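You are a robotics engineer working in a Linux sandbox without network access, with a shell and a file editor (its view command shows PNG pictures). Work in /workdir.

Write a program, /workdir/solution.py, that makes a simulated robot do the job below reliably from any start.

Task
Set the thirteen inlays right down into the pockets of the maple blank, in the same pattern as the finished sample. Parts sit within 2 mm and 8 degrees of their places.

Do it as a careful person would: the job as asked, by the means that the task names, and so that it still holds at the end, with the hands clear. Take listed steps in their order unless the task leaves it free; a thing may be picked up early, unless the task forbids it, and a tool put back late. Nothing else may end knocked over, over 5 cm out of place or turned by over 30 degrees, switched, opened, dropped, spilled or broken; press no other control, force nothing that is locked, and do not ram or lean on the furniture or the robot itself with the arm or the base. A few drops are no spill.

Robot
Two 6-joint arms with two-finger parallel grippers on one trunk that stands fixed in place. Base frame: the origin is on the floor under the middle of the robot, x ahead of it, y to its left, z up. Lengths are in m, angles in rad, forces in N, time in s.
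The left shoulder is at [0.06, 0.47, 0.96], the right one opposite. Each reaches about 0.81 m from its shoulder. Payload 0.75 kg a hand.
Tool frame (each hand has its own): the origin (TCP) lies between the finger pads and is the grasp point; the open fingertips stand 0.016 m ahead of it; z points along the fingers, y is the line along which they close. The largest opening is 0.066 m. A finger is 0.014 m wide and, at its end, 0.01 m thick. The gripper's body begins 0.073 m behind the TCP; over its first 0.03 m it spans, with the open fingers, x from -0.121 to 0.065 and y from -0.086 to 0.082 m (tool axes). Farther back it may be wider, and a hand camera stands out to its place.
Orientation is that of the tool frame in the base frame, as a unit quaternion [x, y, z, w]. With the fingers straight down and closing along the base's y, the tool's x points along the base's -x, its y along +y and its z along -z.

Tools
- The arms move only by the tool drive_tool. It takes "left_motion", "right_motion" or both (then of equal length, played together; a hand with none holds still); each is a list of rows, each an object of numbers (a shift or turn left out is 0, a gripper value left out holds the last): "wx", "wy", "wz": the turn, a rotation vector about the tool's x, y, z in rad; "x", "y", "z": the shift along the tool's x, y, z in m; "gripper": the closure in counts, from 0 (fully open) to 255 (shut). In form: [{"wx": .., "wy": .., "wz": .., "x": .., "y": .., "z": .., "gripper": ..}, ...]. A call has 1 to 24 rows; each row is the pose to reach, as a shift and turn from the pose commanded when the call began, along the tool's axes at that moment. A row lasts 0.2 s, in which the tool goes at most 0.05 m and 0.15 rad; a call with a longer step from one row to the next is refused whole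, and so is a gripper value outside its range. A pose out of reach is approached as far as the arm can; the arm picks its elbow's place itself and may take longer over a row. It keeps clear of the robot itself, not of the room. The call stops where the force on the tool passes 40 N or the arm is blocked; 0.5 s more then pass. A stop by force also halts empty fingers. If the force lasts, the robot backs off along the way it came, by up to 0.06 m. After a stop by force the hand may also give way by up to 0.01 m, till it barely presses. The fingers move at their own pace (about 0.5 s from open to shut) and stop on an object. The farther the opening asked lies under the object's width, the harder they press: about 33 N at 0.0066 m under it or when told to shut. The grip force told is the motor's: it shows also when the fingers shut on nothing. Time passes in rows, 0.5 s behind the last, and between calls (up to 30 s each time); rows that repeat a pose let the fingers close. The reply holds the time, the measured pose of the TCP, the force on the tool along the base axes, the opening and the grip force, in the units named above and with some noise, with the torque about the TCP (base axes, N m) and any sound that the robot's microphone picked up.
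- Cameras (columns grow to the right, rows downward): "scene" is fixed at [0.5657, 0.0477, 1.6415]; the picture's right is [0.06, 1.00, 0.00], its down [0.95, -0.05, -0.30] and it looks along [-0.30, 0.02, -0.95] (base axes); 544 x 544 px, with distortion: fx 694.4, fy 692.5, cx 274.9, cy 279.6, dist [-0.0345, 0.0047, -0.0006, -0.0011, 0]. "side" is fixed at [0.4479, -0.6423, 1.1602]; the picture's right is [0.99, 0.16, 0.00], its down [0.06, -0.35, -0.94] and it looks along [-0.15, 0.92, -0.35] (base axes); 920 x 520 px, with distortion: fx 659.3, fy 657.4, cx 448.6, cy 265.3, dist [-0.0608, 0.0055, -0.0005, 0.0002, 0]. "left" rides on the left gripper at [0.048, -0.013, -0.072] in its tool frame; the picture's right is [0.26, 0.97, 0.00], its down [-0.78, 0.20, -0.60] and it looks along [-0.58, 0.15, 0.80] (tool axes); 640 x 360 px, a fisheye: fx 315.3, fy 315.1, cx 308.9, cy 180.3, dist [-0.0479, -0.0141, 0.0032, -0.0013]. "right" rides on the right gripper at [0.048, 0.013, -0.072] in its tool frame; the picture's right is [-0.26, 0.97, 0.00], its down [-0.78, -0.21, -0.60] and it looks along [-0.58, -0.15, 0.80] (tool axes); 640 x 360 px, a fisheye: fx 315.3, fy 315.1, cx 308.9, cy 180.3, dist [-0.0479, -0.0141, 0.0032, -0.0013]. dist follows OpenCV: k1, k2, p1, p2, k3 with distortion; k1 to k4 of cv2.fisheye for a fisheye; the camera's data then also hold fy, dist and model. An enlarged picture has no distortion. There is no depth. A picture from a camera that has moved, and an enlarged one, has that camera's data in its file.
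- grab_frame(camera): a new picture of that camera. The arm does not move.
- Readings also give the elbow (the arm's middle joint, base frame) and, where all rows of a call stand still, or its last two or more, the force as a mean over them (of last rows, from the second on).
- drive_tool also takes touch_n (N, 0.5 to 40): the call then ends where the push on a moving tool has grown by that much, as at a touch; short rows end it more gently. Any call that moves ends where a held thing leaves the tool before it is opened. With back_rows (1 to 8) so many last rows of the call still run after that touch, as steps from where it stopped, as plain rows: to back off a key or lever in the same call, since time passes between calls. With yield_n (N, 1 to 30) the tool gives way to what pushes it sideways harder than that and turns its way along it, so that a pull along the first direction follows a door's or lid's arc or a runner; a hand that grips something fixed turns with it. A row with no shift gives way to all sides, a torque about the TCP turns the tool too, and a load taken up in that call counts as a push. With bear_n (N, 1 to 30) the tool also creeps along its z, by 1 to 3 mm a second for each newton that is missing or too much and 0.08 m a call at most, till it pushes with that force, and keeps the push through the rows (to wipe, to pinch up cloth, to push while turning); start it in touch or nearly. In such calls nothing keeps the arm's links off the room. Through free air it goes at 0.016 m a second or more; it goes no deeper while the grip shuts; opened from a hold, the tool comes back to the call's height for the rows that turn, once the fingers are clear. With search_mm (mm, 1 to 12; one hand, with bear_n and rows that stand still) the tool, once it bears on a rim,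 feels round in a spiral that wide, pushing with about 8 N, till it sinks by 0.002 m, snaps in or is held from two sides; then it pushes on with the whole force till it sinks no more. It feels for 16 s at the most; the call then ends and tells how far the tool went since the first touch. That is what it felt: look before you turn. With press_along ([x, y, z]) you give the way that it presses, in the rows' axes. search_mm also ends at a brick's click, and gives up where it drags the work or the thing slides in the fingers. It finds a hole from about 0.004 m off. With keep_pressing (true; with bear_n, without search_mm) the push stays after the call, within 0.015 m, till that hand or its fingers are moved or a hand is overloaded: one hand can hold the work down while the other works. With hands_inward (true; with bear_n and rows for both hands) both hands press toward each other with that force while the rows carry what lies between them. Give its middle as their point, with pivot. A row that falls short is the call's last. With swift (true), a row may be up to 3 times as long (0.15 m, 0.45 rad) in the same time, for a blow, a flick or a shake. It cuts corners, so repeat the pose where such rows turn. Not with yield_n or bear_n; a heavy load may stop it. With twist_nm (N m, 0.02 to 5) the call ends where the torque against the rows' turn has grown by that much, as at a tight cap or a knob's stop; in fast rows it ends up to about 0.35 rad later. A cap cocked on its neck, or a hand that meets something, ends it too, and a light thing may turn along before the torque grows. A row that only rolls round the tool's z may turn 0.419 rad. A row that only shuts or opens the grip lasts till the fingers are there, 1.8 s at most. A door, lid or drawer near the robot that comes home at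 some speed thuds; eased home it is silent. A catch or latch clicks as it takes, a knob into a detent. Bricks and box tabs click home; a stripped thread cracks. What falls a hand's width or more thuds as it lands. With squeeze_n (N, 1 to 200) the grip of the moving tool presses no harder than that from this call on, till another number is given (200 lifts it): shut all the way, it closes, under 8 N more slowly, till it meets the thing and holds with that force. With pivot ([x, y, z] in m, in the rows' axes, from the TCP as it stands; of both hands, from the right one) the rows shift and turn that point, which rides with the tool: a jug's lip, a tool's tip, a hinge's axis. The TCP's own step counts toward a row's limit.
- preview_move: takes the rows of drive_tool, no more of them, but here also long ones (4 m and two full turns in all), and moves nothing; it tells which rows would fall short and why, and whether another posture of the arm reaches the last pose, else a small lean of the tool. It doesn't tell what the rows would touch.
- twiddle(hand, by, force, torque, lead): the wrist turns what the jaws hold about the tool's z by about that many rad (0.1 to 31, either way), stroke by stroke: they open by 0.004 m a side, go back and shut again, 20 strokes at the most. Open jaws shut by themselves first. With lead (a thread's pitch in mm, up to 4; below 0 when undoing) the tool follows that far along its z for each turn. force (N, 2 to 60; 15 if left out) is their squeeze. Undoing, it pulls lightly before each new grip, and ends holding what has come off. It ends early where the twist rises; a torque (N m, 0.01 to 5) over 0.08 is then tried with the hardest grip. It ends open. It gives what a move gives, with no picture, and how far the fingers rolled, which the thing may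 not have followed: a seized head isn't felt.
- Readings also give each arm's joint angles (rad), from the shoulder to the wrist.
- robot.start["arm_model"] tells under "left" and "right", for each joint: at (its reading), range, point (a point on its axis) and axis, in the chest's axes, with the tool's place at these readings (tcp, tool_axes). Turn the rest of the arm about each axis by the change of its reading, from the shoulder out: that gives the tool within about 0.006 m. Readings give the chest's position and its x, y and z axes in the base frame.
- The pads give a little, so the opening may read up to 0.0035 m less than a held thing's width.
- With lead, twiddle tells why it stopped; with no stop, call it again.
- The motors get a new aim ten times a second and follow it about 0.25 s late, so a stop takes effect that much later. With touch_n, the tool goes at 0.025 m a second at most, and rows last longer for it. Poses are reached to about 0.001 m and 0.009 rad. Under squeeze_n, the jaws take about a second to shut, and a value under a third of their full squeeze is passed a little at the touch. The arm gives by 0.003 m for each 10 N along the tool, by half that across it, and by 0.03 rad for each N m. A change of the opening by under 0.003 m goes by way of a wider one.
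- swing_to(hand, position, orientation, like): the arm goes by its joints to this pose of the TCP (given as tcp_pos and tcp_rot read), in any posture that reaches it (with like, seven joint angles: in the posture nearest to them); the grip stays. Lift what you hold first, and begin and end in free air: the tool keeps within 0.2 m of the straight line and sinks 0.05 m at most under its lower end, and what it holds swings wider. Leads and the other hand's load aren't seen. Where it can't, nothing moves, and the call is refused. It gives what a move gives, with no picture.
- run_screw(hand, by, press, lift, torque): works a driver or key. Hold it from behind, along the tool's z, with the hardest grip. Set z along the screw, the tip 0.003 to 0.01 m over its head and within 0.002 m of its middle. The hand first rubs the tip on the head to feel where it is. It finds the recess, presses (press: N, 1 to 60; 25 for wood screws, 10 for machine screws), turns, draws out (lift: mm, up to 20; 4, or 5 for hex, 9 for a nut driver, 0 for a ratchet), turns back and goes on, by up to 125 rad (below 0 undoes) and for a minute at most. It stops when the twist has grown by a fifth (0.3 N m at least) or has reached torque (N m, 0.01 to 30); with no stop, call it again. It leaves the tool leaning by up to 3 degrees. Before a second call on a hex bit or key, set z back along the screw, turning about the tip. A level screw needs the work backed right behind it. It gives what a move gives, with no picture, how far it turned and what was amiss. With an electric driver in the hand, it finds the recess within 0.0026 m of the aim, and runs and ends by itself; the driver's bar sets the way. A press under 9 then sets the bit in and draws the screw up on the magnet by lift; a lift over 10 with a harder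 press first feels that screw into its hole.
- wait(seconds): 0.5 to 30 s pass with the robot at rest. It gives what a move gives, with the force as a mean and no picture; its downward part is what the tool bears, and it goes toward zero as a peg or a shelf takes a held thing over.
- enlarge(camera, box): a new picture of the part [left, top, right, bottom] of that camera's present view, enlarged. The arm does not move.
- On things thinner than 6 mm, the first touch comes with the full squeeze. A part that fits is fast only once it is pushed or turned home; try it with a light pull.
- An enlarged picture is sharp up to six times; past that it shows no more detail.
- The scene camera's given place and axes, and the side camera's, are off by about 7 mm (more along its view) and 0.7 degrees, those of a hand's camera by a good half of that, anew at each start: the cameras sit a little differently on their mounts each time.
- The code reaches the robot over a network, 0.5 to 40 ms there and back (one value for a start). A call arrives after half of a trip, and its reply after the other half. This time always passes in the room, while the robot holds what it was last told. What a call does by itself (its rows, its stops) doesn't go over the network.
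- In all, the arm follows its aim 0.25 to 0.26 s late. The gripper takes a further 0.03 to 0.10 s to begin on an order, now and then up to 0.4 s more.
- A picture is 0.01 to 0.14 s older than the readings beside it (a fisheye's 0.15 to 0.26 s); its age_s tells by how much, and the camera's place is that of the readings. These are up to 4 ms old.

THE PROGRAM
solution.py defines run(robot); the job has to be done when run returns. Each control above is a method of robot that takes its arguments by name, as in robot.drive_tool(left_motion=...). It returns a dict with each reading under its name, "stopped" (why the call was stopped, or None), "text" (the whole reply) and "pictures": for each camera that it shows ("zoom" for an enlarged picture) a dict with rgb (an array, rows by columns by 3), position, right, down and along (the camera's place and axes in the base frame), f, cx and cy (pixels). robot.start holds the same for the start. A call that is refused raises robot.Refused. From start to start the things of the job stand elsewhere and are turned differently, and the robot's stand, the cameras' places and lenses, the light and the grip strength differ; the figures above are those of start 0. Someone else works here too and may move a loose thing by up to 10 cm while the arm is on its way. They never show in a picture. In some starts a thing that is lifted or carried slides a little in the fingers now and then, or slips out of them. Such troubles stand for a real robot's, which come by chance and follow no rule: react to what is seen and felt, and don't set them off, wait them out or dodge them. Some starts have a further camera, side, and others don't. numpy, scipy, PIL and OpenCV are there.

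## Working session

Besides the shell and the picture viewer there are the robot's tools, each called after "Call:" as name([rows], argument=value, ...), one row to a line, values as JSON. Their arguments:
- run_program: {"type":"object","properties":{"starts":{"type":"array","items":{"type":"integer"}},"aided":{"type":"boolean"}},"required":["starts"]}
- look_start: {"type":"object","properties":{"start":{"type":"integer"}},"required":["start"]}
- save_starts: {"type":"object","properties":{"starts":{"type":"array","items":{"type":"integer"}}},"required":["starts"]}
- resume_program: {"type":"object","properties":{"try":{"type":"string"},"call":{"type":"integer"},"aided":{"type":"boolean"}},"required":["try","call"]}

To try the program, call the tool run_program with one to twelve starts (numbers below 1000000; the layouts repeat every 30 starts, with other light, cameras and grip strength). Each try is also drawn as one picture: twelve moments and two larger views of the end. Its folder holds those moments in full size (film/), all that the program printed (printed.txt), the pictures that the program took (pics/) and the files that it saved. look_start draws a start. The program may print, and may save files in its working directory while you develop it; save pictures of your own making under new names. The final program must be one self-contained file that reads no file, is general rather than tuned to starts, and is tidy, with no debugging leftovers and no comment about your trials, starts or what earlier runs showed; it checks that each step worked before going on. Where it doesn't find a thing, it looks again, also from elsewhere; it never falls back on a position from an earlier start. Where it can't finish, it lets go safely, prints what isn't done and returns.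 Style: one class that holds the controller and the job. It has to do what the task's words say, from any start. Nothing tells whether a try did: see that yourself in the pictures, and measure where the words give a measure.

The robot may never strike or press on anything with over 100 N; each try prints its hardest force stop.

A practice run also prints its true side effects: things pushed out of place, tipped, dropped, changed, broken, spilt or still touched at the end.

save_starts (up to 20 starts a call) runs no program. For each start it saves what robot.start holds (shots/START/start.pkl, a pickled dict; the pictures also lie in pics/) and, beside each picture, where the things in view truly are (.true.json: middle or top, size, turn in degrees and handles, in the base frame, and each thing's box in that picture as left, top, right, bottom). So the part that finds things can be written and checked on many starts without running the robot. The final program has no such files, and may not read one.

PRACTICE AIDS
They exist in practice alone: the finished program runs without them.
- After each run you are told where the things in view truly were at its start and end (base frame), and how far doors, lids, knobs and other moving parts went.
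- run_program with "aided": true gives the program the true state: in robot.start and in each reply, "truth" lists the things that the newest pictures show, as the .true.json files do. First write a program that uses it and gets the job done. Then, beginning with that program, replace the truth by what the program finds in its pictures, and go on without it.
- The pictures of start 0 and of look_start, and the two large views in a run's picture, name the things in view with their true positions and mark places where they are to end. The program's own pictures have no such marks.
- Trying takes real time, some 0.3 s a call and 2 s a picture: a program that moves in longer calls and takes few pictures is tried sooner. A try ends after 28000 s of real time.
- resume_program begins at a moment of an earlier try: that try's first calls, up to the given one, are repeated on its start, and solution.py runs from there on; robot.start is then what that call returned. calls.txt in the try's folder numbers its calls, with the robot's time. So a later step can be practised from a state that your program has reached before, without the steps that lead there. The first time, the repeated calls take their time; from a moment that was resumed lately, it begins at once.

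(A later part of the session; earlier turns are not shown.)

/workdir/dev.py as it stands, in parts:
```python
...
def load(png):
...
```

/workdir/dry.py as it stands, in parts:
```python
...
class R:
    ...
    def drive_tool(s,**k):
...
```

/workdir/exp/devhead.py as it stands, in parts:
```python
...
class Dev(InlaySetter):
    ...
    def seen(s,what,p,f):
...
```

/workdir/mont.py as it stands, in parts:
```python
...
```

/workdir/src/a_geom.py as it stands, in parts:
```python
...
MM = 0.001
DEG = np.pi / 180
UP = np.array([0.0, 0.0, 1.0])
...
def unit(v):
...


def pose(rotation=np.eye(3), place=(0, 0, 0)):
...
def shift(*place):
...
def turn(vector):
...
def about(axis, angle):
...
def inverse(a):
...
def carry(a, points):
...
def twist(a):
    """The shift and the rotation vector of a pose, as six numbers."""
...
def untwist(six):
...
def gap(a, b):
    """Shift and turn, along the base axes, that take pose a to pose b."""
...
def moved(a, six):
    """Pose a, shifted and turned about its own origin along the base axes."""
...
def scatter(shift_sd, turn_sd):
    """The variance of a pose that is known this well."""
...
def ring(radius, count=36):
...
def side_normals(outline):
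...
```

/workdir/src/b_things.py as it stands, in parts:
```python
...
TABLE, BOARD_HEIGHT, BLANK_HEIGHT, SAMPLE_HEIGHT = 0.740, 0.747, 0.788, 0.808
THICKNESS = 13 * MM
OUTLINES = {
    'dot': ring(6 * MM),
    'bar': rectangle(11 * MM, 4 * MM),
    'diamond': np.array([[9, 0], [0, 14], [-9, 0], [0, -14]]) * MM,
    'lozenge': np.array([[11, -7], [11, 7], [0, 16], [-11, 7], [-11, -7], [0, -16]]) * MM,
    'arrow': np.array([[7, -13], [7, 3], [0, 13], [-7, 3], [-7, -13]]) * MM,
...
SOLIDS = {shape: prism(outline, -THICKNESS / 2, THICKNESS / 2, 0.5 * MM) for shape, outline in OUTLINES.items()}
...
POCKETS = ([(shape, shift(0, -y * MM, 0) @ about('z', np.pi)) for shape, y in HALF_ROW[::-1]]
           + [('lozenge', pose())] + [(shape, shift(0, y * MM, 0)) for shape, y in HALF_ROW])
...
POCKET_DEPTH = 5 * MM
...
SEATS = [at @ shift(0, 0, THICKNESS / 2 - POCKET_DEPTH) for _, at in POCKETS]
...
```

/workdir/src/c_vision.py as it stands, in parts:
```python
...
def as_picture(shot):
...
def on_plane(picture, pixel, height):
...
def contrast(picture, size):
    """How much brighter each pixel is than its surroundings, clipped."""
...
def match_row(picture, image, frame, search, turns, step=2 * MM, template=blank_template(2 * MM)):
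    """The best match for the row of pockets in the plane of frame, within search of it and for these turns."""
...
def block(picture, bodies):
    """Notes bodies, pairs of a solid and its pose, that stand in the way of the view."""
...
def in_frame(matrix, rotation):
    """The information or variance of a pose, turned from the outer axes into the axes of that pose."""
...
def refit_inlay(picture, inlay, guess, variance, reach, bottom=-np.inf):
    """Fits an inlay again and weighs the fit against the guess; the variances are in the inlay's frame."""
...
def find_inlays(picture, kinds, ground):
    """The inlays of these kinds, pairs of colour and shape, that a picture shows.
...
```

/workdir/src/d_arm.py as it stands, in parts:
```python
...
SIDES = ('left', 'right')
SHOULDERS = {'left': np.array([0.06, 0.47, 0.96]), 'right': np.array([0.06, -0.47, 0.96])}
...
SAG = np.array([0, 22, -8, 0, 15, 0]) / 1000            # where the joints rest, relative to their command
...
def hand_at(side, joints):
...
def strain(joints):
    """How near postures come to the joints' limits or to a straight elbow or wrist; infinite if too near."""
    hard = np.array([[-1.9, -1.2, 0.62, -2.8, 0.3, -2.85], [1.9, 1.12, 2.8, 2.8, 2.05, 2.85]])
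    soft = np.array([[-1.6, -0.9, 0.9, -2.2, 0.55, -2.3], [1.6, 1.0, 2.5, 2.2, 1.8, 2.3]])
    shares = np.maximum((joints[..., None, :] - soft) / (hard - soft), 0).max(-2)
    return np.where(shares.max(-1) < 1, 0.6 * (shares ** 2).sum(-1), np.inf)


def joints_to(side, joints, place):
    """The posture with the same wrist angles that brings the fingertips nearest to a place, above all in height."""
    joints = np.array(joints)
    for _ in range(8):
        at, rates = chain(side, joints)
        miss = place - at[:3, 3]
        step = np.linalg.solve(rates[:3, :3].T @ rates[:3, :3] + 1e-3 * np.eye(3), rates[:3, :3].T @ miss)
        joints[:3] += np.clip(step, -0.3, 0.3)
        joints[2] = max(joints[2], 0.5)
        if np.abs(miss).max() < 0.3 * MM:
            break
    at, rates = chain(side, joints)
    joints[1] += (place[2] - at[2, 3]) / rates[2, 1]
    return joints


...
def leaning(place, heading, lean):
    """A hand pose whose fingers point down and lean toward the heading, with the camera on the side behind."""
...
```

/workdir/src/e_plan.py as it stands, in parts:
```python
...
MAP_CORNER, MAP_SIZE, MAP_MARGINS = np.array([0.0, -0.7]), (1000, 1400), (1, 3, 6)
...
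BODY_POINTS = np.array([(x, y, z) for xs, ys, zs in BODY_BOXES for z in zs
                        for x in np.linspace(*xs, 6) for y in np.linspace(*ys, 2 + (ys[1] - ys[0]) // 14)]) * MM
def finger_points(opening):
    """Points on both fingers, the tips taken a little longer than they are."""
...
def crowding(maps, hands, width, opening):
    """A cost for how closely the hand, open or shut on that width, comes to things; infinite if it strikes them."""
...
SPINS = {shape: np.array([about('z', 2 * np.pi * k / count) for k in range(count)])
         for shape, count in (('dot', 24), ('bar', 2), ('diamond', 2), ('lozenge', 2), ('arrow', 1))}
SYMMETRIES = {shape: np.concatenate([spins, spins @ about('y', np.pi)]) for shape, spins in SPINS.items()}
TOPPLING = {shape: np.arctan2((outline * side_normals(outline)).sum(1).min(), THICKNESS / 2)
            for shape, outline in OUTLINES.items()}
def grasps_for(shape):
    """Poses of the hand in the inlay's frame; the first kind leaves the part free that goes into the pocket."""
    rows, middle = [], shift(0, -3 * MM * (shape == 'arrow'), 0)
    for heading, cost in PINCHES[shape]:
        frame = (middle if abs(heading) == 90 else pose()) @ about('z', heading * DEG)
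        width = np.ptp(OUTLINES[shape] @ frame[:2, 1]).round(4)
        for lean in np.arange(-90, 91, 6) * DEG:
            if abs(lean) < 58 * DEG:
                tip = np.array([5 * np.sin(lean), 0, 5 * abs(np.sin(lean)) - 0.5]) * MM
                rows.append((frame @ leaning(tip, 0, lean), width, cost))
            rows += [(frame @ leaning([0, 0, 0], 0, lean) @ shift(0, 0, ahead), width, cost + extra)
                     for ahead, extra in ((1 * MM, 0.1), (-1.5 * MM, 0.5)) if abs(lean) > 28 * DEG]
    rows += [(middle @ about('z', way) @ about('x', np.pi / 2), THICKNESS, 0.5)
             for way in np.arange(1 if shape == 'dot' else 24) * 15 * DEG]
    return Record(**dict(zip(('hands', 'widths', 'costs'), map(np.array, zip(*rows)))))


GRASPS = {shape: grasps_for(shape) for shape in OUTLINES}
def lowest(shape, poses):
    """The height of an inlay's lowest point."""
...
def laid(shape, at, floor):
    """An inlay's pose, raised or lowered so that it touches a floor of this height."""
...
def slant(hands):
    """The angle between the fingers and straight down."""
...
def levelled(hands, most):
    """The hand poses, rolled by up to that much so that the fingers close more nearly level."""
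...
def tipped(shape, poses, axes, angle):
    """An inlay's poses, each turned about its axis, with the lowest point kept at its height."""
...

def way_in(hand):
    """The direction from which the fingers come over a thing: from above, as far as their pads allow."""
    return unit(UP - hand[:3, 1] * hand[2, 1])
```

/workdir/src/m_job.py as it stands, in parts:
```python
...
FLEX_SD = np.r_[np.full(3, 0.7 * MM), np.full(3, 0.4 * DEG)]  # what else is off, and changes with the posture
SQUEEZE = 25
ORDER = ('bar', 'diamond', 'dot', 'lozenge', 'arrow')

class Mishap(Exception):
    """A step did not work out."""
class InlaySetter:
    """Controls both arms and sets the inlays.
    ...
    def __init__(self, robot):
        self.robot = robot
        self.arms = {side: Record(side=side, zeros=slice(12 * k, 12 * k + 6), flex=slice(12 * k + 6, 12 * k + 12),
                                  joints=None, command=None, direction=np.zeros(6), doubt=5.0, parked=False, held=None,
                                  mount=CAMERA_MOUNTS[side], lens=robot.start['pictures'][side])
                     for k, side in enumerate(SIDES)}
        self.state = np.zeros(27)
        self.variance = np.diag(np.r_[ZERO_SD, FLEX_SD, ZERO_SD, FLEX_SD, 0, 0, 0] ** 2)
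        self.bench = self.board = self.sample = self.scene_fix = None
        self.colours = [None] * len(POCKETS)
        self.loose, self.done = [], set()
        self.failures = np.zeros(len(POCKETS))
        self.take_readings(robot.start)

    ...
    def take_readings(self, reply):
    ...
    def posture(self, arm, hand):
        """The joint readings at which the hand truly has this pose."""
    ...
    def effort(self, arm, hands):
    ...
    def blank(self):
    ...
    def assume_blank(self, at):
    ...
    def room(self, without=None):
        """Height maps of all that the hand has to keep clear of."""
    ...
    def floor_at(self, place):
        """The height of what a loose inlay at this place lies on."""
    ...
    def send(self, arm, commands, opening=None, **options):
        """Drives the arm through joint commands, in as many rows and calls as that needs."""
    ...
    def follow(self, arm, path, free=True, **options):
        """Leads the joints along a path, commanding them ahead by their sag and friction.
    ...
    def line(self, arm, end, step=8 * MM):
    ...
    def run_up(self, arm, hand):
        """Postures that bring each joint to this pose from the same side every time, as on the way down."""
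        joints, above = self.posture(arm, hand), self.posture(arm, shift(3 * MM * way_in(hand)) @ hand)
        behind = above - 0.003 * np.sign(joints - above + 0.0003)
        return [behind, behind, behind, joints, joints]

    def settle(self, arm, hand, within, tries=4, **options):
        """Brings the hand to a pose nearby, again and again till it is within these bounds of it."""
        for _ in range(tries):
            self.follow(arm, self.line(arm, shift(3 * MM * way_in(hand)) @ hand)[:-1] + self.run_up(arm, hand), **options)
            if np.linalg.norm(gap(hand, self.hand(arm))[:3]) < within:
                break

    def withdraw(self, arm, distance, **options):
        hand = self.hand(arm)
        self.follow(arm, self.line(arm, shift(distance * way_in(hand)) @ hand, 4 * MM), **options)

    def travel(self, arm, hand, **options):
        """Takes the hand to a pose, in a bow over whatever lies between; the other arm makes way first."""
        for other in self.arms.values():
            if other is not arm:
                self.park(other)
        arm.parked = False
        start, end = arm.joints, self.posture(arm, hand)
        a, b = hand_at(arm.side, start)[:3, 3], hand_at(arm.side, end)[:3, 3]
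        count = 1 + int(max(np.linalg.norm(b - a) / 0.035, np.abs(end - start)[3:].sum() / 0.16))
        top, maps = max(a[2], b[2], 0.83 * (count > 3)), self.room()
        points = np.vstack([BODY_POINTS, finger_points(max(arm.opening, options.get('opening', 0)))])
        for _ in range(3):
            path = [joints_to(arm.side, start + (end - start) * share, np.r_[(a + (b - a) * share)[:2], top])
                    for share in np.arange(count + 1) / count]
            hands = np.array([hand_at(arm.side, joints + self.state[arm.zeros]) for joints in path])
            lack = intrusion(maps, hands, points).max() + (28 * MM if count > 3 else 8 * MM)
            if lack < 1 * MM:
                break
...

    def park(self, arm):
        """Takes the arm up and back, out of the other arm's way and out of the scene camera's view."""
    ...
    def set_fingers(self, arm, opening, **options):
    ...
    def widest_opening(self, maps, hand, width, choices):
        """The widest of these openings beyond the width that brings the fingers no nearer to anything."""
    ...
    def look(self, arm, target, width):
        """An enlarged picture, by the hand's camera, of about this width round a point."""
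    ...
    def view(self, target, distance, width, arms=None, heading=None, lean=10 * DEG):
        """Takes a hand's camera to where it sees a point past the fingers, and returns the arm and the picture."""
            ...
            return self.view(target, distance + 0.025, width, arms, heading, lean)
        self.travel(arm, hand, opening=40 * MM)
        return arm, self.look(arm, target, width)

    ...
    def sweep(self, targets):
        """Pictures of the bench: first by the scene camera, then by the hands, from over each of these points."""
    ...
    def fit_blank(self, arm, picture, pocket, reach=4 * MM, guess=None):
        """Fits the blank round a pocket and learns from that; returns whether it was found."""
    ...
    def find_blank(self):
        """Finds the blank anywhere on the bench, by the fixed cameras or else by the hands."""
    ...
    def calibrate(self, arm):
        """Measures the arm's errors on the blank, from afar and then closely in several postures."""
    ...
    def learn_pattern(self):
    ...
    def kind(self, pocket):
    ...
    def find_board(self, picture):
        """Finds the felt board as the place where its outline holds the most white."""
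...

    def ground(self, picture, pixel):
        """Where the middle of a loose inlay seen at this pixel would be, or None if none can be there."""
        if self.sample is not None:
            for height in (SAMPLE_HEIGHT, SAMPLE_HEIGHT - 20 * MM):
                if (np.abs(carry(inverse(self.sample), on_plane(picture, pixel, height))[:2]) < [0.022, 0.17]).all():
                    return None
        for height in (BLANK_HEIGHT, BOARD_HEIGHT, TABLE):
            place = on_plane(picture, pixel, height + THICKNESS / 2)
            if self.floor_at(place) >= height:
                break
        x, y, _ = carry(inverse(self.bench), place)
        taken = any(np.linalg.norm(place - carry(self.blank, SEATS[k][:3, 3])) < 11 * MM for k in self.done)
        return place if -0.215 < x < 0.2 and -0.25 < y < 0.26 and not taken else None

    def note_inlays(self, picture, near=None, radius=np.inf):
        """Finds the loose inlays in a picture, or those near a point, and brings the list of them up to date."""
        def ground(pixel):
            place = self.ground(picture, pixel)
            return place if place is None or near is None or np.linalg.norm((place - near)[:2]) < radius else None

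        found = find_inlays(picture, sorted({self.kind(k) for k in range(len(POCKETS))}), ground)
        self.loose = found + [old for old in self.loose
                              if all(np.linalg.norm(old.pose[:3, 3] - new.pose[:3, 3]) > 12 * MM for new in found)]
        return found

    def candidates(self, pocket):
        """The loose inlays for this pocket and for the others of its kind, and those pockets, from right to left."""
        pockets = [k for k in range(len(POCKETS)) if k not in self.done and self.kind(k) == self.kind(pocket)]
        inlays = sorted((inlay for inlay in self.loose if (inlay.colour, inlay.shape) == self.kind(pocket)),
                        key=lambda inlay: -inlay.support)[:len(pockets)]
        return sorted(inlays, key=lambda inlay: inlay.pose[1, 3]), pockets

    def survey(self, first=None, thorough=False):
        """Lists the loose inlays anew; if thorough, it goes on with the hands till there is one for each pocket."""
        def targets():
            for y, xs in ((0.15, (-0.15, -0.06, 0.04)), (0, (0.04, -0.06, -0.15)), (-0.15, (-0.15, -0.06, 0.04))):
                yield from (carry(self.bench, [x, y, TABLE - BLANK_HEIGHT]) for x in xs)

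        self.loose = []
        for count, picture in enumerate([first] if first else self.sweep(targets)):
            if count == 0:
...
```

```bash
cd /workdir && python3 - <<'EOF'
s=open('src/m_job.py').read()
old=s[s.index('    def ground(self, picture, pixel):'):]
new='''    def ground(self, picture, pixel):
        """Where the middle of a loose inlay seen at this pixel would be (None if none can be there), and whether
        it is even there."""
        def over(frame, height, half):
            return (np.abs(carry(inverse(frame), on_plane(picture, pixel, height))[:2]) < half).all()

        if self.sample is not None and any(over(self.sample, SAMPLE_HEIGHT - k * 10 * MM, (0.022, 0.17)) for k in range(4)):
            return None, False
        if over(self.blank, BLANK_HEIGHT + THICKNESS / 2, (21 * MM, 160 * MM)):
            place = on_plane(picture, pixel, BLANK_HEIGHT + THICKNESS / 2)
            taken = any(np.linalg.norm(place - carry(self.blank, SEATS[k][:3, 3])) < 12 * MM for k in self.done)
            return None if taken else place, False
        if any(over(self.blank, height, (half * MM, 187 * MM)) for height, half in ((0.788, 19), (0.77, 19), (0.748, 27))):
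            return None, False
        place = on_plane(picture, pixel, BOARD_HEIGHT + THICKNESS / 2)
        if self.floor_at(place) != BOARD_HEIGHT:
            place = on_plane(picture, pixel, TABLE + THICKNESS / 2)
        even = all(self.floor_at(place + np.r_[step, 0]) == self.floor_at(place) for step in ring(19 * MM, 12))
        x, y, _ = carry(inverse(self.bench), place)
        return place if -0.215 < x < 0.2 and -0.27 < y < 0.26 else None, even and self.board is not None

    def rest_on_floor(self, inlay, eye):
        """Slides a found inlay along the line of sight till it touches what it lies on."""
        solid, ray = SOLIDS[inlay.shape], inlay.pose[:3, 3] - eye
        corners = carry(inlay.pose, solid.corners)
        floor = self.floor_at(inlay.pose[:3, 3] if inlay.resting else corners[corners[:, 2].argmin()])
        if not inlay.resting:
            floor = TABLE if floor == BOARD_HEIGHT else floor - 2 * MM * (floor == BLANK_HEIGHT)
        inlay.pose = shift(ray * (floor - lowest(inlay.shape, inlay.pose)) / ray[2]) @ inlay.pose
        height_sd, tilt_sd = (0.7 * MM, 0.5 * DEG) if inlay.resting else (2 * MM, 5 * DEG)
        inlay.variance = in_frame(scatter([3 * MM, 3 * MM, height_sd], [tilt_sd, tilt_sd, 4 * DEG]), inlay.pose[:3, :3])

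    def note_inlays(self, picture, near=None, radius=np.inf):
        """Finds the loose inlays in a picture, or those near a point, and brings the list of them up to date."""
        def ground(pixel):
            place, even = self.ground(picture, pixel)
            far = place is not None and near is not None and np.linalg.norm((place - near)[:2]) > radius
            return None if far else place, even

        found = find_inlays(picture, sorted({self.kind(k) for k in range(len(POCKETS))}), ground)
        for inlay in found:
            self.rest_on_floor(inlay, picture.at[:3, 3])
        self.loose = found + [old for old in self.loose if all(apart(old, new) > 12 * MM for new in found)]
        return found

    def forget(self, inlay):
        self.loose = [other for other in self.loose if other is not inlay]

    def candidates(self, pocket):
        """The loose inlays for this pocket and for the others of its kind, and those pockets, from right to left."""
        pockets = [k for k in range(len(POCKETS)) if k not in self.done and self.kind(k) == self.kind(pocket)]
        inlays = sorted((inlay for inlay in self.loose if (inlay.colour, inlay.shape) == self.kind(pocket)),
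                        key=lambda inlay: 0.2 * sum(apart(inlay, dud) < 10 * MM for dud in self.duds) - inlay.support)
        return sorted(inlays[:len(pockets)], key=lambda inlay: inlay.pose[1, 3]), pockets

    def survey(self, first=None, thorough=False):
        """Lists the loose inlays anew; if thorough, it goes on with the hands till there is one for each pocket."""
        def targets():
            for y, xs in ((0.15, (-0.15, -0.06, 0.04)), (0, (0.04, -0.06, -0.15)), (-0.15, (-0.15, -0.06, 0.04))):
                yield from (carry(self.bench, [x, y, TABLE - BLANK_HEIGHT]) for x in xs)

        self.loose = []
        for count, picture in enumerate([first] if first else self.sweep(targets)):
            if count == 0:
                self.find_board(picture)
            self.note_inlays(picture)
            lists = [self.candidates(k) for k in range(len(POCKETS)) if k not in self.done]
            if not thorough or all(len(inlays) == len(pockets) for inlays, pockets in lists):
                break

    # ------------------------------------------------------------ planning

    def rate(self, maps, arm, hands, widths, extra, ceilings=np.inf):
        """A cost for each hand pose, with the fingers opening by extra from a width; infinite from its ceiling on."""
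        tilts, eye = slant(hands), hands[:, 2, :3] @ unit(arm.mount[:3, 3])
        costs = 0.7 * tilts ** 2 + 3 * hands[:, 2, 1] ** 2 + 2 * np.maximum(0.6 - eye, 0) ** 2
        costs[(tilts > 62 * DEG) | (costs >= ceilings)] = np.inf
        if np.isfinite(costs).any():
            costs[np.isfinite(costs)] += self.effort(arm, hands[np.isfinite(costs)])
        costs[costs >= ceilings] = np.inf
        for width in np.unique(widths[np.isfinite(costs)]):
            chosen = np.flatnonzero(np.isfinite(costs) & (widths == width))
            for part in np.array_split(chosen, 1 + len(chosen) // 200):
                costs[part] += crowding(maps, hands[part], width, width + extra)
        return costs

    def deliveries(self, maps, arm, shape, grasps, goals, known=None):
        """For each grasp, the cheapest way to one of the goals, or the known one: its cost and the inlay's pose."""
        count = len(grasps.hands)
        best = known or Record(costs=np.full(count, np.inf), poses=np.zeros((count, 4, 4)), goals=np.full(count, None))
        spins, ks = (grid.ravel() for grid in np.meshgrid(range(len(SYMMETRIES[shape])), range(count), indexing='ij'))
        for goal in sorted((goal for goal in goals if np.isfinite(goal.cost)), key=lambda goal: goal.cost):
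            upright = goal.at @ SYMMETRIES[shape][spins]
            for tip in goal.tips:
                poses = tipped(shape, upright, (upright @ grasps.hands[ks])[:, :3, 1], tip) if tip else upright
                toll = goal.cost + 4 * tip ** 2
                costs = toll + self.rate(maps, arm, shift(0, 0, 1 * MM) @ poses @ grasps.hands[ks], grasps.widths[ks],
                                         2.5 * MM, best.costs[ks] - toll)
                rows = costs.reshape(-1, count).argmin(0) * count + np.arange(count)
                better = costs[rows] < best.costs
                best.costs[better], best.poses[better], best.goals[better] = costs[rows][better], poses[rows][better], goal
        return best

    def best_pick(self, maps, shape, at, onward):
        """The cheapest way to take up an inlay that lies so, given each arm's deliveries."""
        grasps, best = GRASPS[shape], Record(cost=np.inf)
        for side, ways in onward.items():
            arm, tolls = self.arms[side], ways.costs + grasps.costs + 0.1 * self.arms[side].parked
            spins, ks = (grid.ravel() for grid in np.meshgrid(range(len(SYMMETRIES[shape])), np.flatnonzero(tolls < best.cost)))
            for roll, extra in ((0, 0), (12 * DEG, 0.3)) if len(ks) else ():
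                hands = levelled(at @ SYMMETRIES[shape][spins] @ grasps.hands[ks], roll)
                costs = tolls[ks] + extra + self.rate(maps, arm, hands, grasps.widths[ks], 8 * MM, best.cost - tolls[ks] - extra)
                row = costs.argmin()
                if costs[row] < best.cost:
                    k = ks[row]
                    best = Record(cost=costs[row], arm=arm, hand=hands[row], spin=SYMMETRIES[shape][spins[row]],
                                  grasp=grasps.hands[k], width=grasps.widths[k], goal=ways.goals[k], end=ways.poses[k].copy())
        return best

    def resting_places(self, maps, shape, lying=None):
        """Goals where an inlay can be set down with room round it: flat, or lying as in that pose."""
        x, y = np.meshgrid(np.arange(-0.17, -0.05, 0.005), np.arange(-0.2, 0.2, 0.005))
        places = carry(self.bench, np.c_[x.ravel(), y.ravel(), np.zeros(x.size)])
        cells = tuple(np.round((places[:, :2] - MAP_CORNER) / MM).astype(int).T)
        board, table = (ndimage.distance_transform_edt(np.abs(maps[0] - level) < 0.1 * MM)[cells] * MM
                        for level in (BOARD_HEIGHT - 1 * MM, TABLE))
        merits = np.minimum(np.maximum(board, table), 30 * MM) - 6 * MM * (table > 0) - 0.06 * np.abs(places[:, 1])
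        spots = []
        for k in np.argsort(-merits)[:400]:
            if len(spots) < 3 and all(np.linalg.norm((places[k] - spot)[:2]) > 0.05 for spot in spots):
                spots.append(places[k])
        if lying is None:
            most = min(TOPPLING[shape] - 14 * DEG, 28 * DEG)
            attitude, yaws, tips = pose(), np.arange(0, 360 / len(SPINS[shape]), 20), most * np.array([0, 0.5, -0.5, 1, -1])
        else:
            attitude, yaws, tips = pose(lying[:3, :3]), np.arange(0, 360, 30), [0]
        return [Record(at=laid(shape, shift(spot) @ about('z', yaw * DEG) @ attitude, self.floor_at(spot)), tips=tips,
                       cost=0.0, pocket=None) for spot in spots for yaw in yaws]

    def seat_goal(self, pocket):
        return Record(at=self.blank @ SEATS[pocket], tips=[0], cost=0.0, pocket=pocket)

    def plan(self, inlay, pocket):
        """How to take an inlay up, and where to: to its pocket, or first to a place where it can be taken anew."""
        shape, maps, goals, onward = inlay.shape, self.room(inlay), [self.seat_goal(pocket)], {}
        on_side = inlay.resting and abs(inlay.pose[2, 2]) < 0.5
        for enough, lying in ((2.5, None), (7 if on_side else np.inf, inlay.pose), (np.inf, None)):
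            onward = {side: self.deliveries(maps, arm, shape, GRASPS[shape], goals, onward.get(side))
                      for side, arm in self.arms.items()}
            best = self.best_pick(maps, shape, inlay.pose, onward)
            if best.cost <= enough:
                return best
            goals = self.resting_places(maps, shape, lying)
            for goal in goals:
                goal.cost = 1.2 + self.best_pick(maps, shape, goal.at, onward).cost

    def next_task(self):
        """A pocket, an inlay for it and a plan: narrow shapes first, but awkward inlays only when there is more room."""
        tasks = []
        for pocket in sorted(self.open_pockets(), key=lambda k: (self.failures[k], ORDER.index(POCKETS[k][0]))):
            inlays, pockets = self.candidates(pocket)
            if len(inlays) == len(pockets):
                inlays = [inlays[pockets.index(pocket)]]
            if inlays:
                inlay = min(inlays, key=lambda inlay: abs(inlay.pose[1, 3] - self.seat_goal(pocket).at[1, 3]))
                plan = self.plan(inlay, pocket)
                tasks.append((plan.cost + self.failures[pocket], pocket, inlay, plan))
                if plan.cost < 5:
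                    break
        tasks = [task for task in tasks if np.isfinite(task[0])]
        return min(tasks, key=lambda task: task[0])[1:] if tasks else None

    def open_pockets(self):
        return [k for k in range(len(POCKETS)) if k not in self.done and self.failures[k] < MOST_FAILURES]

    # ------------------------------------------------------------ handling an inlay

    def inspect(self, inlay, plan, attempt):
        """Looks closely at a loose inlay, from another side at each attempt, and returns it as found anew."""
        place, heading = inlay.pose[:3, 3], np.arctan2(-plan.hand[1, 0], -plan.hand[0, 0])
        for swing in (0, 0.7, -0.7, 1.4, -1.4)[int(attempt) % 4:][:2]:
            _, picture = self.view(place, 0.135, 0.1, [plan.arm], heading + swing)
            found = [other for other in self.note_inlays(picture, place, 0.035)
                     if (other.colour, other.shape) == (inlay.colour, inlay.shape)]
            if found:
                self.forget(inlay)
                return min(found, key=lambda other: apart(other, inlay) - 0.05 * other.support)
        self.duds.append(inlay)
        raise Mishap(f'the {inlay.colour} {inlay.shape} is not where it was seen')

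    def track(self, arm, inlay, reach):
        """Looks at the inlay that the hand is about to take, and corrects its pose."""
        picture = self.look(arm, inlay.pose[:3, 3], 0.06)
        slack = in_frame(scatter([0.4 * reach, 0.4 * reach, 0.3 * MM], [0.2 * DEG, 0.2 * DEG, 1.5 * DEG]), inlay.pose[:3, :3])
        fit = refit_inlay(picture, inlay, inlay.pose, inlay.variance + slack, reach)
        if fit.support < 0.45 or fit.coloured < 0.4:
            raise Mishap(f'the {inlay.colour} {inlay.shape} is not under the hand')
        inlay.pose, inlay.variance = fit.pose, fit.variance

    def pick(self, inlay, plan):
        """Comes down over an inlay by sight, grips it and lifts it."""
        arm, relative = plan.arm, inverse(inlay.pose) @ plan.hand
        opening = self.widest_opening(self.room(inlay), plan.hand, plan.width, np.array([8, 11, 14]) * MM)
        self.travel(arm, backed_off(plan.hand, 16 * MM), opening=opening)
        self.track(arm, inlay, 6 * MM)
        self.settle(arm, backed_off(inlay.pose @ relative, 9 * MM), 2 * MM)
        for _ in range(3):
            self.settle(arm, inlay.pose @ relative, 1.6 * MM, 0.8 * MM)
            self.track(arm, inlay, 3 * MM)
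            miss = gap(inlay.pose @ relative, self.hand(arm))
            if np.linalg.norm(miss[:2]) < 2.2 * MM and abs(miss[2]) < 1.2 * MM:
                break
        self.set_fingers(arm, 0, squeeze_n=SQUEEZE)
        if abs(arm.opening + PAD_GIVE - plan.width) > 2.2 * MM:
            self.duds.append(inlay)
            self.set_fingers(arm, max(opening, arm.opening + 6 * MM))
            raise Mishap(f'the fingers did not close on the {inlay.colour} {inlay.shape} as they should')
        in_pads = twist(inverse(self.hand(arm)) @ inlay.pose @ plan.spin @ plan.grasp) * [1, 0, 1, 0, 1, 0]
        arm.held = Record(colour=inlay.colour, shape=inlay.shape, width=plan.width,
                          at=untwist(in_pads) @ inverse(plan.grasp))
        self.forget(inlay)
        self.withdraw(arm, 12 * MM)

    def refit_held(self, arm, picture):
        """Measures how the inlay sits in the fingers, where it may have slid or turned; returns whether it is seen."""
        held, hand = arm.held, self.hand(arm)
        variance = in_frame(scatter([1 * MM, 0.2 * MM, 1 * MM], [0.7 * DEG, 1.5 * DEG, 1 * DEG]), held.at[:3, :3])
        fit = refit_inlay(picture, held, hand @ held.at, variance, 0)
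        if fit.support < 0.75 or np.linalg.norm(gap(hand @ held.at, fit.pose)[:3]) > 1 * MM:
            sight = unit((held.at[:3, 3] - arm.mount[:3, 3]) * [1, 0, 1])
            guesses = [hand @ moved(held.at, np.r_[sight * ahead * MM, 0, angle * DEG, 0])
                       for ahead in (0, 4, -4) for angle in (0, 10, -10, 22, -22)]
            slid = max((refit_inlay(picture, held, guess, 9 * variance, 7 * MM) for guess in guesses),
                       key=lambda other: other.merit)
            if slid.merit > fit.merit + 0.08 * fit.count:
                fit = slid
        if fit.support > 0.45:
            held.at = inverse(hand) @ fit.pose
        block(picture, [(SOLIDS[held.shape], hand @ held.at)])
        return fit.support > 0.45

    def best_delivery(self, arm, goals):
        """The cheapest way to bring the inlay, as it sits in the fingers now, to one of the goals."""
        held = arm.held
        grasp = Record(hands=inverse(held.at)[None], widths=np.array([held.width]))
        ways = self.deliveries(self.room(), arm, held.shape, grasp, goals)
        return Record(cost=ways.costs[0], end=ways.poses[0], goal=ways.goals[0])

    def let_go(self, arm):
        """Opens the fingers as far as there is room, and lifts the hand off."""
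        opening = self.widest_opening(self.room(), self.hand(arm), arm.held.width, np.array([2.5, 4, 6, 8]) * MM)
        arm.held = None
        self.set_fingers(arm, opening)
        self.withdraw(arm, 14 * MM)

    def set_down(self, arm, end=None):
        """Sets the held inlay down in that pose, or else wherever that is easy."""
        held = arm.held
        if end is None:
            way = self.best_delivery(arm, self.resting_places(self.room(), held.shape))
            end = way.end
            if np.isinf(way.cost):
                spot = self.resting_places(self.room(), held.shape)[0].at[:3, 3]
                end = leaning(spot, -np.arctan2(SHOULDERS[arm.side][1], spot[0]), 0.3) @ held.at
                end = laid(held.shape, end, self.floor_at(spot) + 3 * MM)
        floor, hand = lowest(held.shape, end), end @ inverse(held.at)
        self.travel(arm, shift(0, 0, 18 * MM) @ hand)
        self.refit_held(arm, self.look(arm, carry(self.hand(arm), held.at[:3, 3]), 0.06))
        hand = laid(held.shape, hand @ held.at, floor) @ inverse(held.at)
        self.settle(arm, shift(0, 0, 4 * MM) @ hand, 2 * MM)
        self.follow(arm, self.line(arm, shift(0, 0, -1 * MM) @ hand, 2 * MM), free=False)
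        self.let_go(arm)
        self.loose.append(Record(colour=held.colour, shape=held.shape, pose=end, support=1.0, resting=False))
        return self.loose[-1]

    def sight_pocket(self, arm, pocket, reach):
        """Measures the held inlay and the blank in one picture; returns how far the inlay is from its seat."""
        seat = carry(self.blank, SEATS[pocket][:3, 3])
        picture = self.look(arm, (seat + carry(self.hand(arm), arm.held.at[:3, 3])) / 2, 0.1)
        if not self.refit_held(arm, picture):
            raise Mishap(f'the {arm.held.colour} {arm.held.shape} is not seen in the fingers')
        if not any(self.fit_blank(arm, picture, pocket, span) for span in (reach, 3 * reach)):
            raise Mishap('the blank is not where it was')
        return carry(self.hand(arm), arm.held.at[:3, 3]) - carry(self.blank, SEATS[pocket][:3, 3])

    def feel_in(self, arm, width):
        """Lowers the held inlay and feels round for the pocket; then takes the strain off the arm."""
        down = -hand_at(arm.side, arm.command)[2, :3]
        self.take_readings(self.robot.drive_tool(**{arm.side + '_motion': [{}] * 4}, bear_n=4, search_mm=width,
                                                 press_along=down.tolist()))
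        arm.command, arm.direction, arm.doubt = arm.joints, np.zeros(6), 5.0
        if arm.opening < arm.held.width - 4 * MM:
            raise Mishap(f'the {arm.held.colour} {arm.held.shape} left the fingers')
        self.send(arm, [self.posture(arm, shift(0, 0, -2 * MM) @ self.hand(arm)) - SAG] * 2)

    def insert(self, arm, pocket, end):
        """Brings the held inlay into its pocket and lets it go there."""
        held = arm.held
        self.travel(arm, shift(0, 0, POCKET_DEPTH + 14 * MM) @ end @ inverse(held.at))
        for width in (4, 5, 6, 8):
            self.sight_pocket(arm, pocket, 5 * MM)
            way = self.best_delivery(arm, [self.seat_goal(pocket)])
            if way.cost > 9:
                raise Mishap(f'the {held.colour} {held.shape} sits badly in the fingers')
            spin = inverse(way.goal.at) @ way.end
            if np.linalg.norm(gap(self.hand(arm) @ held.at, way.end)[3:]) > 0.3:
                self.travel(arm, shift(0, 0, POCKET_DEPTH + 14 * MM) @ way.end @ inverse(held.at))
            for _ in range(3):
                hover = shift(0, 0, POCKET_DEPTH + 3 * MM) @ self.blank @ SEATS[pocket] @ spin @ inverse(held.at)
                self.settle(arm, hover, 1.0 * MM, 1.5 * MM)
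                if np.linalg.norm(self.sight_pocket(arm, pocket, 3 * MM)[:2]) < 1.5 * MM:
                    break
            self.feel_in(arm, width)
            off = self.sight_pocket(arm, pocket, 4 * MM)
            if off[2] < 2.6 * MM and np.linalg.norm(off[:2]) < 2.5 * MM:
                return self.let_go(arm)
            self.withdraw(arm, 14 * MM)
        raise Mishap(f'the {held.colour} {held.shape} does not go into its pocket')

    def sits(self, picture, pocket):
        """Whether a picture, in which the blank has been fitted, shows the right inlay right down in a pocket."""
        seat, (colour, shape), bodies = self.blank @ SEATS[pocket], self.kind(pocket), picture.bodies
        picture.bodies = [(solid, at) for solid, at in bodies if np.linalg.norm(at[:3, 3] - seat[:3, 3]) > 5 * MM]
        picture.bodies += [(SOLIDS[POCKETS[k][0]], self.blank @ SEATS[k]) for k in self.done - {pocket}]
        fit = refit_inlay(picture, Record(colour=colour, shape=shape), seat,
                          scatter([0.3 * MM, 0.3 * MM, 3 * MM], [3 * DEG, 3 * DEG, 2 * DEG]), 3 * MM, BLANK_HEIGHT + 1 * MM)
        picture.bodies, off = bodies, gap(seat, fit.pose)
        return (fit.support > 0.5 and fit.coloured > 0.5 and np.linalg.norm(off[:2]) < 1 * MM and abs(off[2]) < 1.4 * MM
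                and np.linalg.norm(off[3:]) < 6 * DEG)

    def check_pocket(self, arm, pocket, heading=None):
        """Looks at a pocket, from where the hand is or else from that heading; returns whether its inlay sits."""
        seat = self.blank @ SEATS[pocket]
        if heading is None:
            self.withdraw(arm, 12 * MM, opening=40 * MM)
            picture = self.look(arm, seat[:3, 3], 0.11)
        else:
            arm, picture = self.view(seat[:3, 3], 0.135, 0.11, heading=heading, lean=25 * DEG)
        block(picture, [(SOLIDS[POCKETS[pocket][0]], seat)])
        if not any(self.fit_blank(arm, picture, pocket, reach) for reach in (4 * MM, 12 * MM)):
            raise Mishap('the blank is not where it was')
        return self.sits(picture, pocket)

    def fill(self, pocket, inlay, plan):
        """Takes an inlay to its pocket, by way of a resting place where it has to be gripped anew."""
        for _ in range(4):
            inlay = self.inspect(inlay, plan, self.failures[pocket])
            plan = self.plan(inlay, pocket)
            if np.isinf(plan.cost):
                raise Mishap(f'the {inlay.colour} {inlay.shape} cannot be reached')
            self.pick(inlay, plan)
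            if plan.goal.pocket is None:
                inlay = self.set_down(plan.arm, plan.end)
                continue
            self.insert(plan.arm, pocket, plan.end)
            if self.check_pocket(plan.arm, pocket) or self.check_pocket(plan.arm, pocket, heading=0):
                return self.done.add(pocket)
            raise Mishap(f'the {inlay.colour} {inlay.shape} does not sit in its pocket')
        raise Mishap(f'the {inlay.colour} {inlay.shape} cannot be turned the right way')

    def recover(self):
        """Frees the hands, and looks anew at what lies where."""
        for arm in self.arms.values():
            if arm.held and arm.opening < arm.held.width - 4 * MM:
                arm.held = None
            if not arm.parked:
                self.withdraw(arm, 20 * MM)
            if arm.held:
                self.set_down(arm)
        self.survey()

    # ------------------------------------------------------------ the whole job

    def prepare(self):
        self.find_blank()
        self.bench = self.blank
        for arm in self.arms.values():
            self.calibrate(arm)
        self.bench = self.blank
        self.survey(self.learn_pattern())

    def note(self, trouble):
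        print(f'Trying again: {trouble}.')

    def work(self):
        while self.open_pockets():
            task = self.next_task()
            if task is None:
                self.survey(thorough=True)
                task = self.next_task()
            if task is None:
                self.failures[self.open_pockets()] += 3
                continue
            try:
                self.fill(*task)
            except Mishap as trouble:
                self.note(trouble)
                self.failures[task[0]] += 1
                for _ in range(3):
                    try:
                        self.recover()
                        break
                    except Mishap as trouble:
                        self.note(trouble)

    def run(self):
        self.prepare()
        self.work()
        for arm in self.arms.values():
            self.park(arm)
        print(f'{len(self.done)} inlays are set.')


def run(robot):
    InlaySetter(robot).run()
'''
s=s.replace(old,new)
s=s.replace("""SQUEEZE = 25
""","""SQUEEZE, PAD_GIVE = 25, 1.1 * MM
MOST_FAILURES = 4
""")
s=s.replace("self.loose, self.done = [], set()","self.loose, self.duds, self.done = [], [], set()")
s=s.replace("self.bench = self.board = self.sample = self.scene_fix = None","self.bench, self.board, self.sample, self.scene_fix = shift(0.55, 0, BLANK_HEIGHT), None, None, None")
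s=s.replace('''    def settle(self, arm, hand, within, tries=4, **options):
        """Brings the hand to a pose nearby, again and again till it is within these bounds of it."""
        for _ in range(tries):
            self.follow(arm, self.line(arm, shift(3 * MM * way_in(hand)) @ hand)[:-1] + self.run_up(arm, hand), **options)
            if np.linalg.norm(gap(hand, self.hand(arm))[:3]) < within:
                break
''','''    def settle(self, arm, hand, across, height=np.inf):
        """Brings the hand to a pose nearby, several times if need be, till it is within these bounds of it."""
        for _ in range(5):
            miss = gap(hand, self.hand(arm))
            if np.linalg.norm(miss[:2]) < across and abs(miss[2]) < min(height, 2 * across) and np.abs(miss[3:]).max() < 1.2 * DEG:
                break
            self.follow(arm, self.line(arm, backed_off(hand, 3 * MM))[:-1] + self.run_up(arm, hand))
''')
s=s.replace("self.posture(arm, shift(3 * MM * way_in(hand)) @ hand)","self.posture(arm, backed_off(hand, 3 * MM))")
s=s.replace('''        hand = self.hand(arm)
        self.follow(arm, self.line(arm, shift(distance * way_in(hand)) @ hand, 4 * MM), **options)''','''        self.follow(arm, self.line(arm, backed_off(self.hand(arm), distance), 4 * MM), **options)''')
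s=s.replace("""        points = np.vstack([BODY_POINTS, finger_points(max(arm.opening, options.get('opening', 0)))])
""","""        points = np.vstack([BODY_POINTS, finger_points(max(arm.opening, options.get('opening') or 0))])
        if arm.held:
            points = np.vstack([points, carry(arm.held.at, SOLIDS[arm.held.shape].corners)])
""")
s=s.replace("self.travel(arm, hand, opening=40 * MM)","self.travel(arm, hand, opening=None if arm.held else 40 * MM)")
open('src/m_job.py','w').write(s)
s=open('src/e_plan.py').read()
s=s.replace('''def way_in(hand):
    """The direction from which the fingers come over a thing: from above, as far as their pads allow."""
    return unit(UP - hand[:3, 1] * hand[2, 1])
''','''def backed_off(hand, distance):
    """A hand pose moved back along the way by which the fingers come over a thing: upward, along their pads."""
    return shift(distance * unit(UP - hand[:3, 1] * hand[2, 1])) @ hand


def apart(one, other):
    return np.linalg.norm(one.pose[:3, 3] - other.pose[:3, 3])
''')
open('src/e_plan.py','w').write(s)
EOF
cat > t12.py <<'EOF'
# offline planning over the layouts (flat and lying inlays from truth)
from dev import *
L=pickle.load(open('layouts.pkl','rb'))
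def job(i):
    class R: start=pickle.load(open(f'/workdir/shots/{i}/start.pkl','rb'))
    j=InlaySetter(R); p=as_picture(R.start['pictures']['scene'])
    sc,B=match_row(p,contrast(p,8),shift(.55,0,.788),(.2,.25),np.arange(-10,11)*DEG)
    j.assume_blank(B); j.bench=j.blank; j.colours='red black teal purple black red teal red black purple teal black red'.split()
    j.find_board(p); j.sample=j.blank@shift(.1,0,.02)
    for t in L[i]:
        if not t['name'].endswith(' inlay'): continue
        c,sh=t['name'].split()[:2]; T=shift(t['centre'])@about('z',(t['yaw']+90)*DEG)
        if t['tilt']>70:
            n=np.r_[side_normals(OUTLINES[sh])[1 if sh=='bar' else 0],0]; T=T@turn(np.cross(n,-UP)*np.pi/2); T=laid(sh,T,t['foot_top_z'][0])
        elif t['tilt']>5: T=T@turn(np.r_[ring(1,7)[i%7],0]*t['tilt']*DEG)
        j.loose.append(Record(colour=c,shape=sh,pose=T,resting=not 5<t['tilt']<70,support=1.,tilt=t['tilt']))
    return j
if __name__=='__main__':
  for i in map(int,sys.argv[1:]):
    j=job(i); out=[]; t0=time.time()
    while j.open_pockets():
        task=j.next_task()
        if task is None: out.append('STUCK '+str([(x.shape,x.tilt) for x in j.loose])); break
        k,inl,pl=task; o=f"{inl.shape[:2]}{k}{'' if inl.tilt==0 else '/%d'%inl.tilt}:{pl.cost:.1f}"
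        n=0
        while pl.goal.pocket is None and n<4:
            inl.pose=pl.goal.at; inl.resting=True; pl=j.plan(inl,k); o+='>'; n+=1
        out.append(o+f"{pl.arm.side[0]}{slant(pl.end@pl.grasp)/DEG:.0f}"); j.forget(inl); j.done.add(k)
    print(i,'%.3f %.0fs'%(j.blank[0,3],time.time()-t0),' '.join(out),flush=True)
EOF
export OMP_NUM_THREADS=1 OPENBLAS_NUM_THREADS=1; (timeout 500 python3 t12.py 0 1 2 3 4 5 6 7 > /tmp/a.txt 2>&1 & timeout 500 python3 t12.py 8 9 10 11 12 13 14 15 > /tmp/b.txt 2>&1; wait); cat /tmp/a.txt /tmp/b.txt
```

```text
0 0.551 3s ba2/37:1.4r30 ba4:1.6r42 ba8:0.1l18 ba10:0.3l24 di3:0.6r24 di9:0.1l12 do1:0.6r30 do5:1.5l42 do7:0.4l24 do11:0.0l6 lo6:0.4l24 ar0:1.5>r24 ar12/90:3.7>l0
1 0.552 2s ba2:0.3r24 ba4:1.5r42 ba8:0.2l18 ba10:0.3l24 di3:0.4r24 di9:0.1l12 do1:0.5r30 do5:1.5r36 do7:0.4l30 do11:0.0l6 lo6:0.5l24 ar0:1.6>r30 ar12:0.0l6
2 0.554 2s ba2:0.1r12 ba4:0.3r24 ba8:0.7l36 ba10:1.2l36 di3:0.1r18 di9:0.3l24 do1:0.1r12 do5:0.7r24 do7:1.2l36 do11:0.5l18 lo6/30:0.7r30 ar0/25:2.1>r24 ar12:0.2l18
3 0.610 5s ba2:2.1r48 ba8:0.7l36 ba10:1.7l36 di3:1.3r42 di9:0.5l24 do1:1.0r36 do5:2.8>l42 do7:1.8l36 do11:0.5l24 lo6:1.5l36 ar12:1.8l18 ar0:5.3>r36 STUCK [('bar', 0)]
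4 0.501 8s ba2:0.1r12 ba4:0.5r30 ba8:0.0l6 ba10:0.1l12 di3:0.1r18 di9:0.0l0 do1:0.1r12 do5:0.5r30 do11:0.0l0 lo6/21:0.2l18 ar0:1.2>r6 ar12/90:3.5>l0 STUCK [('dot', 0)]
5 0.550 2s ba2/32:0.3r36 ba4/26:0.1r12 ba8:1.4r36 ba10:2.1>l42 di3:0.0r6 di9:0.5r30 do1:0.0r0 do5:0.1r18 do7:1.7r18 do11:0.5l30 lo6/23:0.6r18 ar0:0.8r18 ar12/28:2.3>l30
6 0.504 28s ba2:0.1r12 ba4:0.3r24 ba8:0.1l12 ba10:0.1l12 di9:0.0l6 do1:0.1r12 do5:0.4r30 do7:0.2l24 do11:0.0l0 lo6:0.2l24 ar0:1.3>r12 ar12:0.0l0 STUCK [('diamond', 90)]
7 0.594 3s ba2:0.9r24 ba4:0.7r36 ba8:3.0l54 ba10:2.1>l36 di3:0.4r24 di9:0.7l30 do1/90:3.1r36 do5:1.8r36 do7:1.9r42 do11:0.7l30 lo6:1.5r36 ar0:2.8>r30 ar12:1.0l36
8 0.605 12s ba2:0.1r18 ba4:0.6r18 di3:0.2r18 di9:3.1>r42 do1:0.5r18 do5:0.7r30 do7:0.6r36 do11:0.9l42 lo6:1.0r24 ar0:3.3>r18 ba8:7.1>r54 ar12/90:6.9>l42 STUCK [('bar', 0)]
9 0.576 1s ba2:0.2r18 ba4:0.9r42 ba8:1.4l42 ba10:1.5l36 di3:0.2r24 di9:0.9l24 do1:0.5r18 do5:1.2r30 do7:1.2r42 do11:0.6l24 lo6/27:2.4r30 ar0:2.6>r24 ar12:0.4l30
10 0.606 3s ba2:1.0r42 ba8:0.6l36 ba10:1.6l36 di3:1.2r42 di9:0.6l24 do1:1.0r42 do5:2.0r48 do7:1.8l36 do11:0.5l24 lo6/22:1.6l36 ar0:3.9>r30 ar12:0.6l30 STUCK [('bar', 24)]
11 0.500 1s ba2:0.0r0 ba4/37:0.7r18 ba8:0.1r12 ba10:0.3r24 di3:0.0r0 di9:0.1r18 do1:0.0r0 do5:0.0r6 do7:0.1r12 do11:0.4r30 lo6:0.0r0 ar0:0.0r6 ar12/23:1.1r42
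12 0.560 2s ba2:0.4r30 ba4:2.0r48 ba8:0.2l18 ba10:0.3l24 di3:0.7r30 di9:0.2l12 do1:0.6r24 do5:1.0l36 do7:0.6l30 do11:0.1l12 lo6:0.5l24 ar0:1.7>r30 ar12:0.2l6
13 0.549 2s ba2:0.0r6 ba4:0.1r12 ba8:1.9>r36 ba10:1.8>l36 di3:0.0r6 di9/28:1.2l30 do1:0.0r6 do5:0.2r24 do7:0.5r30 do11:0.6l30 lo6:0.3r18 ar0:0.3r12 ar12:0.6l30
14 0.593 41s ba8:0.5l30 ba10:0.8l30 di3:0.9r36 do1:0.4r30 do5:1.3r42 do7:1.1l36 do11:0.4l24 lo6:0.9l36 ar0:4.0>r48 ar12:0.3l18 STUCK [('bar', 90), ('bar', 0), ('diamond', 90)]
15 0.510 101s ba4:0.4r30 ba8/21:0.3l18 ba10:0.0l0 do1:0.1r12 do5:0.7r36 do7:0.2l12 do11/90:2.9>l0 lo6:0.3l24 ar0:1.2>r6 ar12:0.0l0 ba2/90:6.8>r36 di9/90:7.8>>l6 di3/90:7.9>>r18
```

```bash
cd /workdir && sed -i 's/hard = np.array(\[\[-1.9, -1.2, 0.62,/hard = np.array([[-1.9, -1.2, 0.48,/; s/soft = np.array(\[\[-1.6, -0.9, 0.9,/soft = np.array([[-1.6, -0.9, 0.92,/; s/0.6 \* (shares \*\* 2).sum(-1)/1.2 * (shares ** 2).sum(-1)/; s/joints\[2\] = max(joints\[2\], 0.5)/joints[2] = max(joints[2], 0.45)/' src/d_arm.py && sed -i 's/if abs(lean) < 58 \* DEG:/if abs(lean) < 62 * DEG:/' src/e_plan.py && sed -i 's/tilts > 62 \* DEG/tilts > 64 * DEG/' src/m_job.py && python3 - <<'EOF'
s=open('/workdir/t12.py').read()
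s=s.replace("""        if task is None: out.append('STUCK '+str([(x.shape,x.tilt) for x in j.loose])); break
""","""        if task is None:
            for x in j.loose:
                free={s:Record(costs=np.zeros(len(GRASPS[x.shape].costs)),goals=[None]*999,poses=np.zeros((999,4,4))) for s in SIDES}
                puts=[min(j.deliveries(j.room(),a,x.shape,GRASPS[x.shape],[j.seat_goal(k)]).costs.min() for a in j.arms.values()) for k in j.candidates([k for k in range(13) if j.kind(k)==(x.colour,x.shape)][0])[1]]
                out.append(f"\\n   STUCK {x.shape} {x.tilt} rel {carry(inverse(j.blank),x.pose[:3,3])*1000} abs {x.pose[:2,3]} pick {j.best_pick(j.room(x),x.shape,x.pose,free).cost:.1f} puts {np.array(puts)}")
            break
""").replace("out.append(o+f","(out if pl.cost>2.5 or n>1 or float(o.split(':')[1].strip('>'))>4 else []).append(o+f")
open('/workdir/t12.py','w').write(s)
EOF
export OMP_NUM_THREADS=1 OPENBLAS_NUM_THREADS=1; (timeout 550 python3 t12.py 3 4 6 7 8 10 14 16 17 18 19 > /tmp/a.txt 2>&1 & timeout 550 python3 t12.py 20 21 22 23 24 25 26 27 28 29 > /tmp/b.txt 2>&1; wait); cat /tmp/a.txt /tmp/b.txt
```

```text
3 0.610 8s ba2:2.7r48 ar0:5.9>r42 
   STUCK bar 0 rel [-173. -113.  -42.] abs [ 0.437 -0.067] pick 0.0 puts [inf]
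4 0.501 10s 
   STUCK dot 0 rel [ 53.4758 -11.9348 -42.    ] abs [0.554 0.03 ] pick inf puts [0.0691]
6 0.504 30s 
   STUCK diamond 90 rel [-136.9248  -87.2021  -48.4294] abs [ 0.366 -0.06 ] pick inf puts [0.0691]
7 0.594 4s ba8:3.9l54 do1/90:3.1r36 do7:2.6r42
8 0.605 13s ar12/90:7.4>l54 ba8:7.7>r54 
   STUCK bar 0 rel [-65.9562 -35.1916 -35.    ] abs [ 0.538 -0.117] pick 0.0 puts [inf]
10 0.606 4s 
   STUCK bar 24 rel [-172. -171.  -38.] abs [ 0.434 -0.133] pick 0.4 puts [inf]
14 0.593 37s ar0:4.1>r30 
   STUCK bar 90 rel [-35.8565 -85.1496 -44.    ] abs [ 0.559 -0.049] pick inf puts [1.3527] 
   STUCK bar 0 rel [-174.6856 -188.7425  -42.    ] abs [ 0.422 -0.155] pick 0.0 puts [inf] 
   STUCK diamond 90 rel [-149.0515  133.8593  -48.4294] abs [0.442 0.168] pick inf puts [0.1257]
16 0.544 5s do11/90:5.2>l12
17 0.502 2s 
18 0.447 3s ar12/90:5.6>l0
19 0.548 2s 
20 0.510 36s do7/90:5.5>l30 di3/90:7.8>>r6
21 0.504 4s ba2:2.9r42
22 0.594 4s 
   STUCK bar 29 rel [-161. -186.  -38.] abs [ 0.433 -0.152] pick 0.3 puts [inf]
23 0.496 2s 
24 0.612 27s ar12:4.6>l42 ar0/90:9.6r42 di9/90:10.9>l48 
   STUCK bar 0 rel [-188.  144.  -42.] abs [0.424 0.078] pick 0.0 puts [inf] 
   STUCK bar 0 rel [-95. -14. -35.] abs [ 0.517 -0.08 ] pick 0.0 puts [inf]
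25 0.550 2s ar12/31:4.0l36
26 0.466 3s 
27 0.534 22s ar12/90:5.4>l42 do1/90:7.2>>r0
28 0.594 8s ba8:4.8>r54 ar12:4.5>l36 
   STUCK bar 0 rel [-98.  -1. -35.] abs [ 0.496 -0.075] pick 0.0 puts [inf]
29 0.536 3s do5:4.5>l30
```

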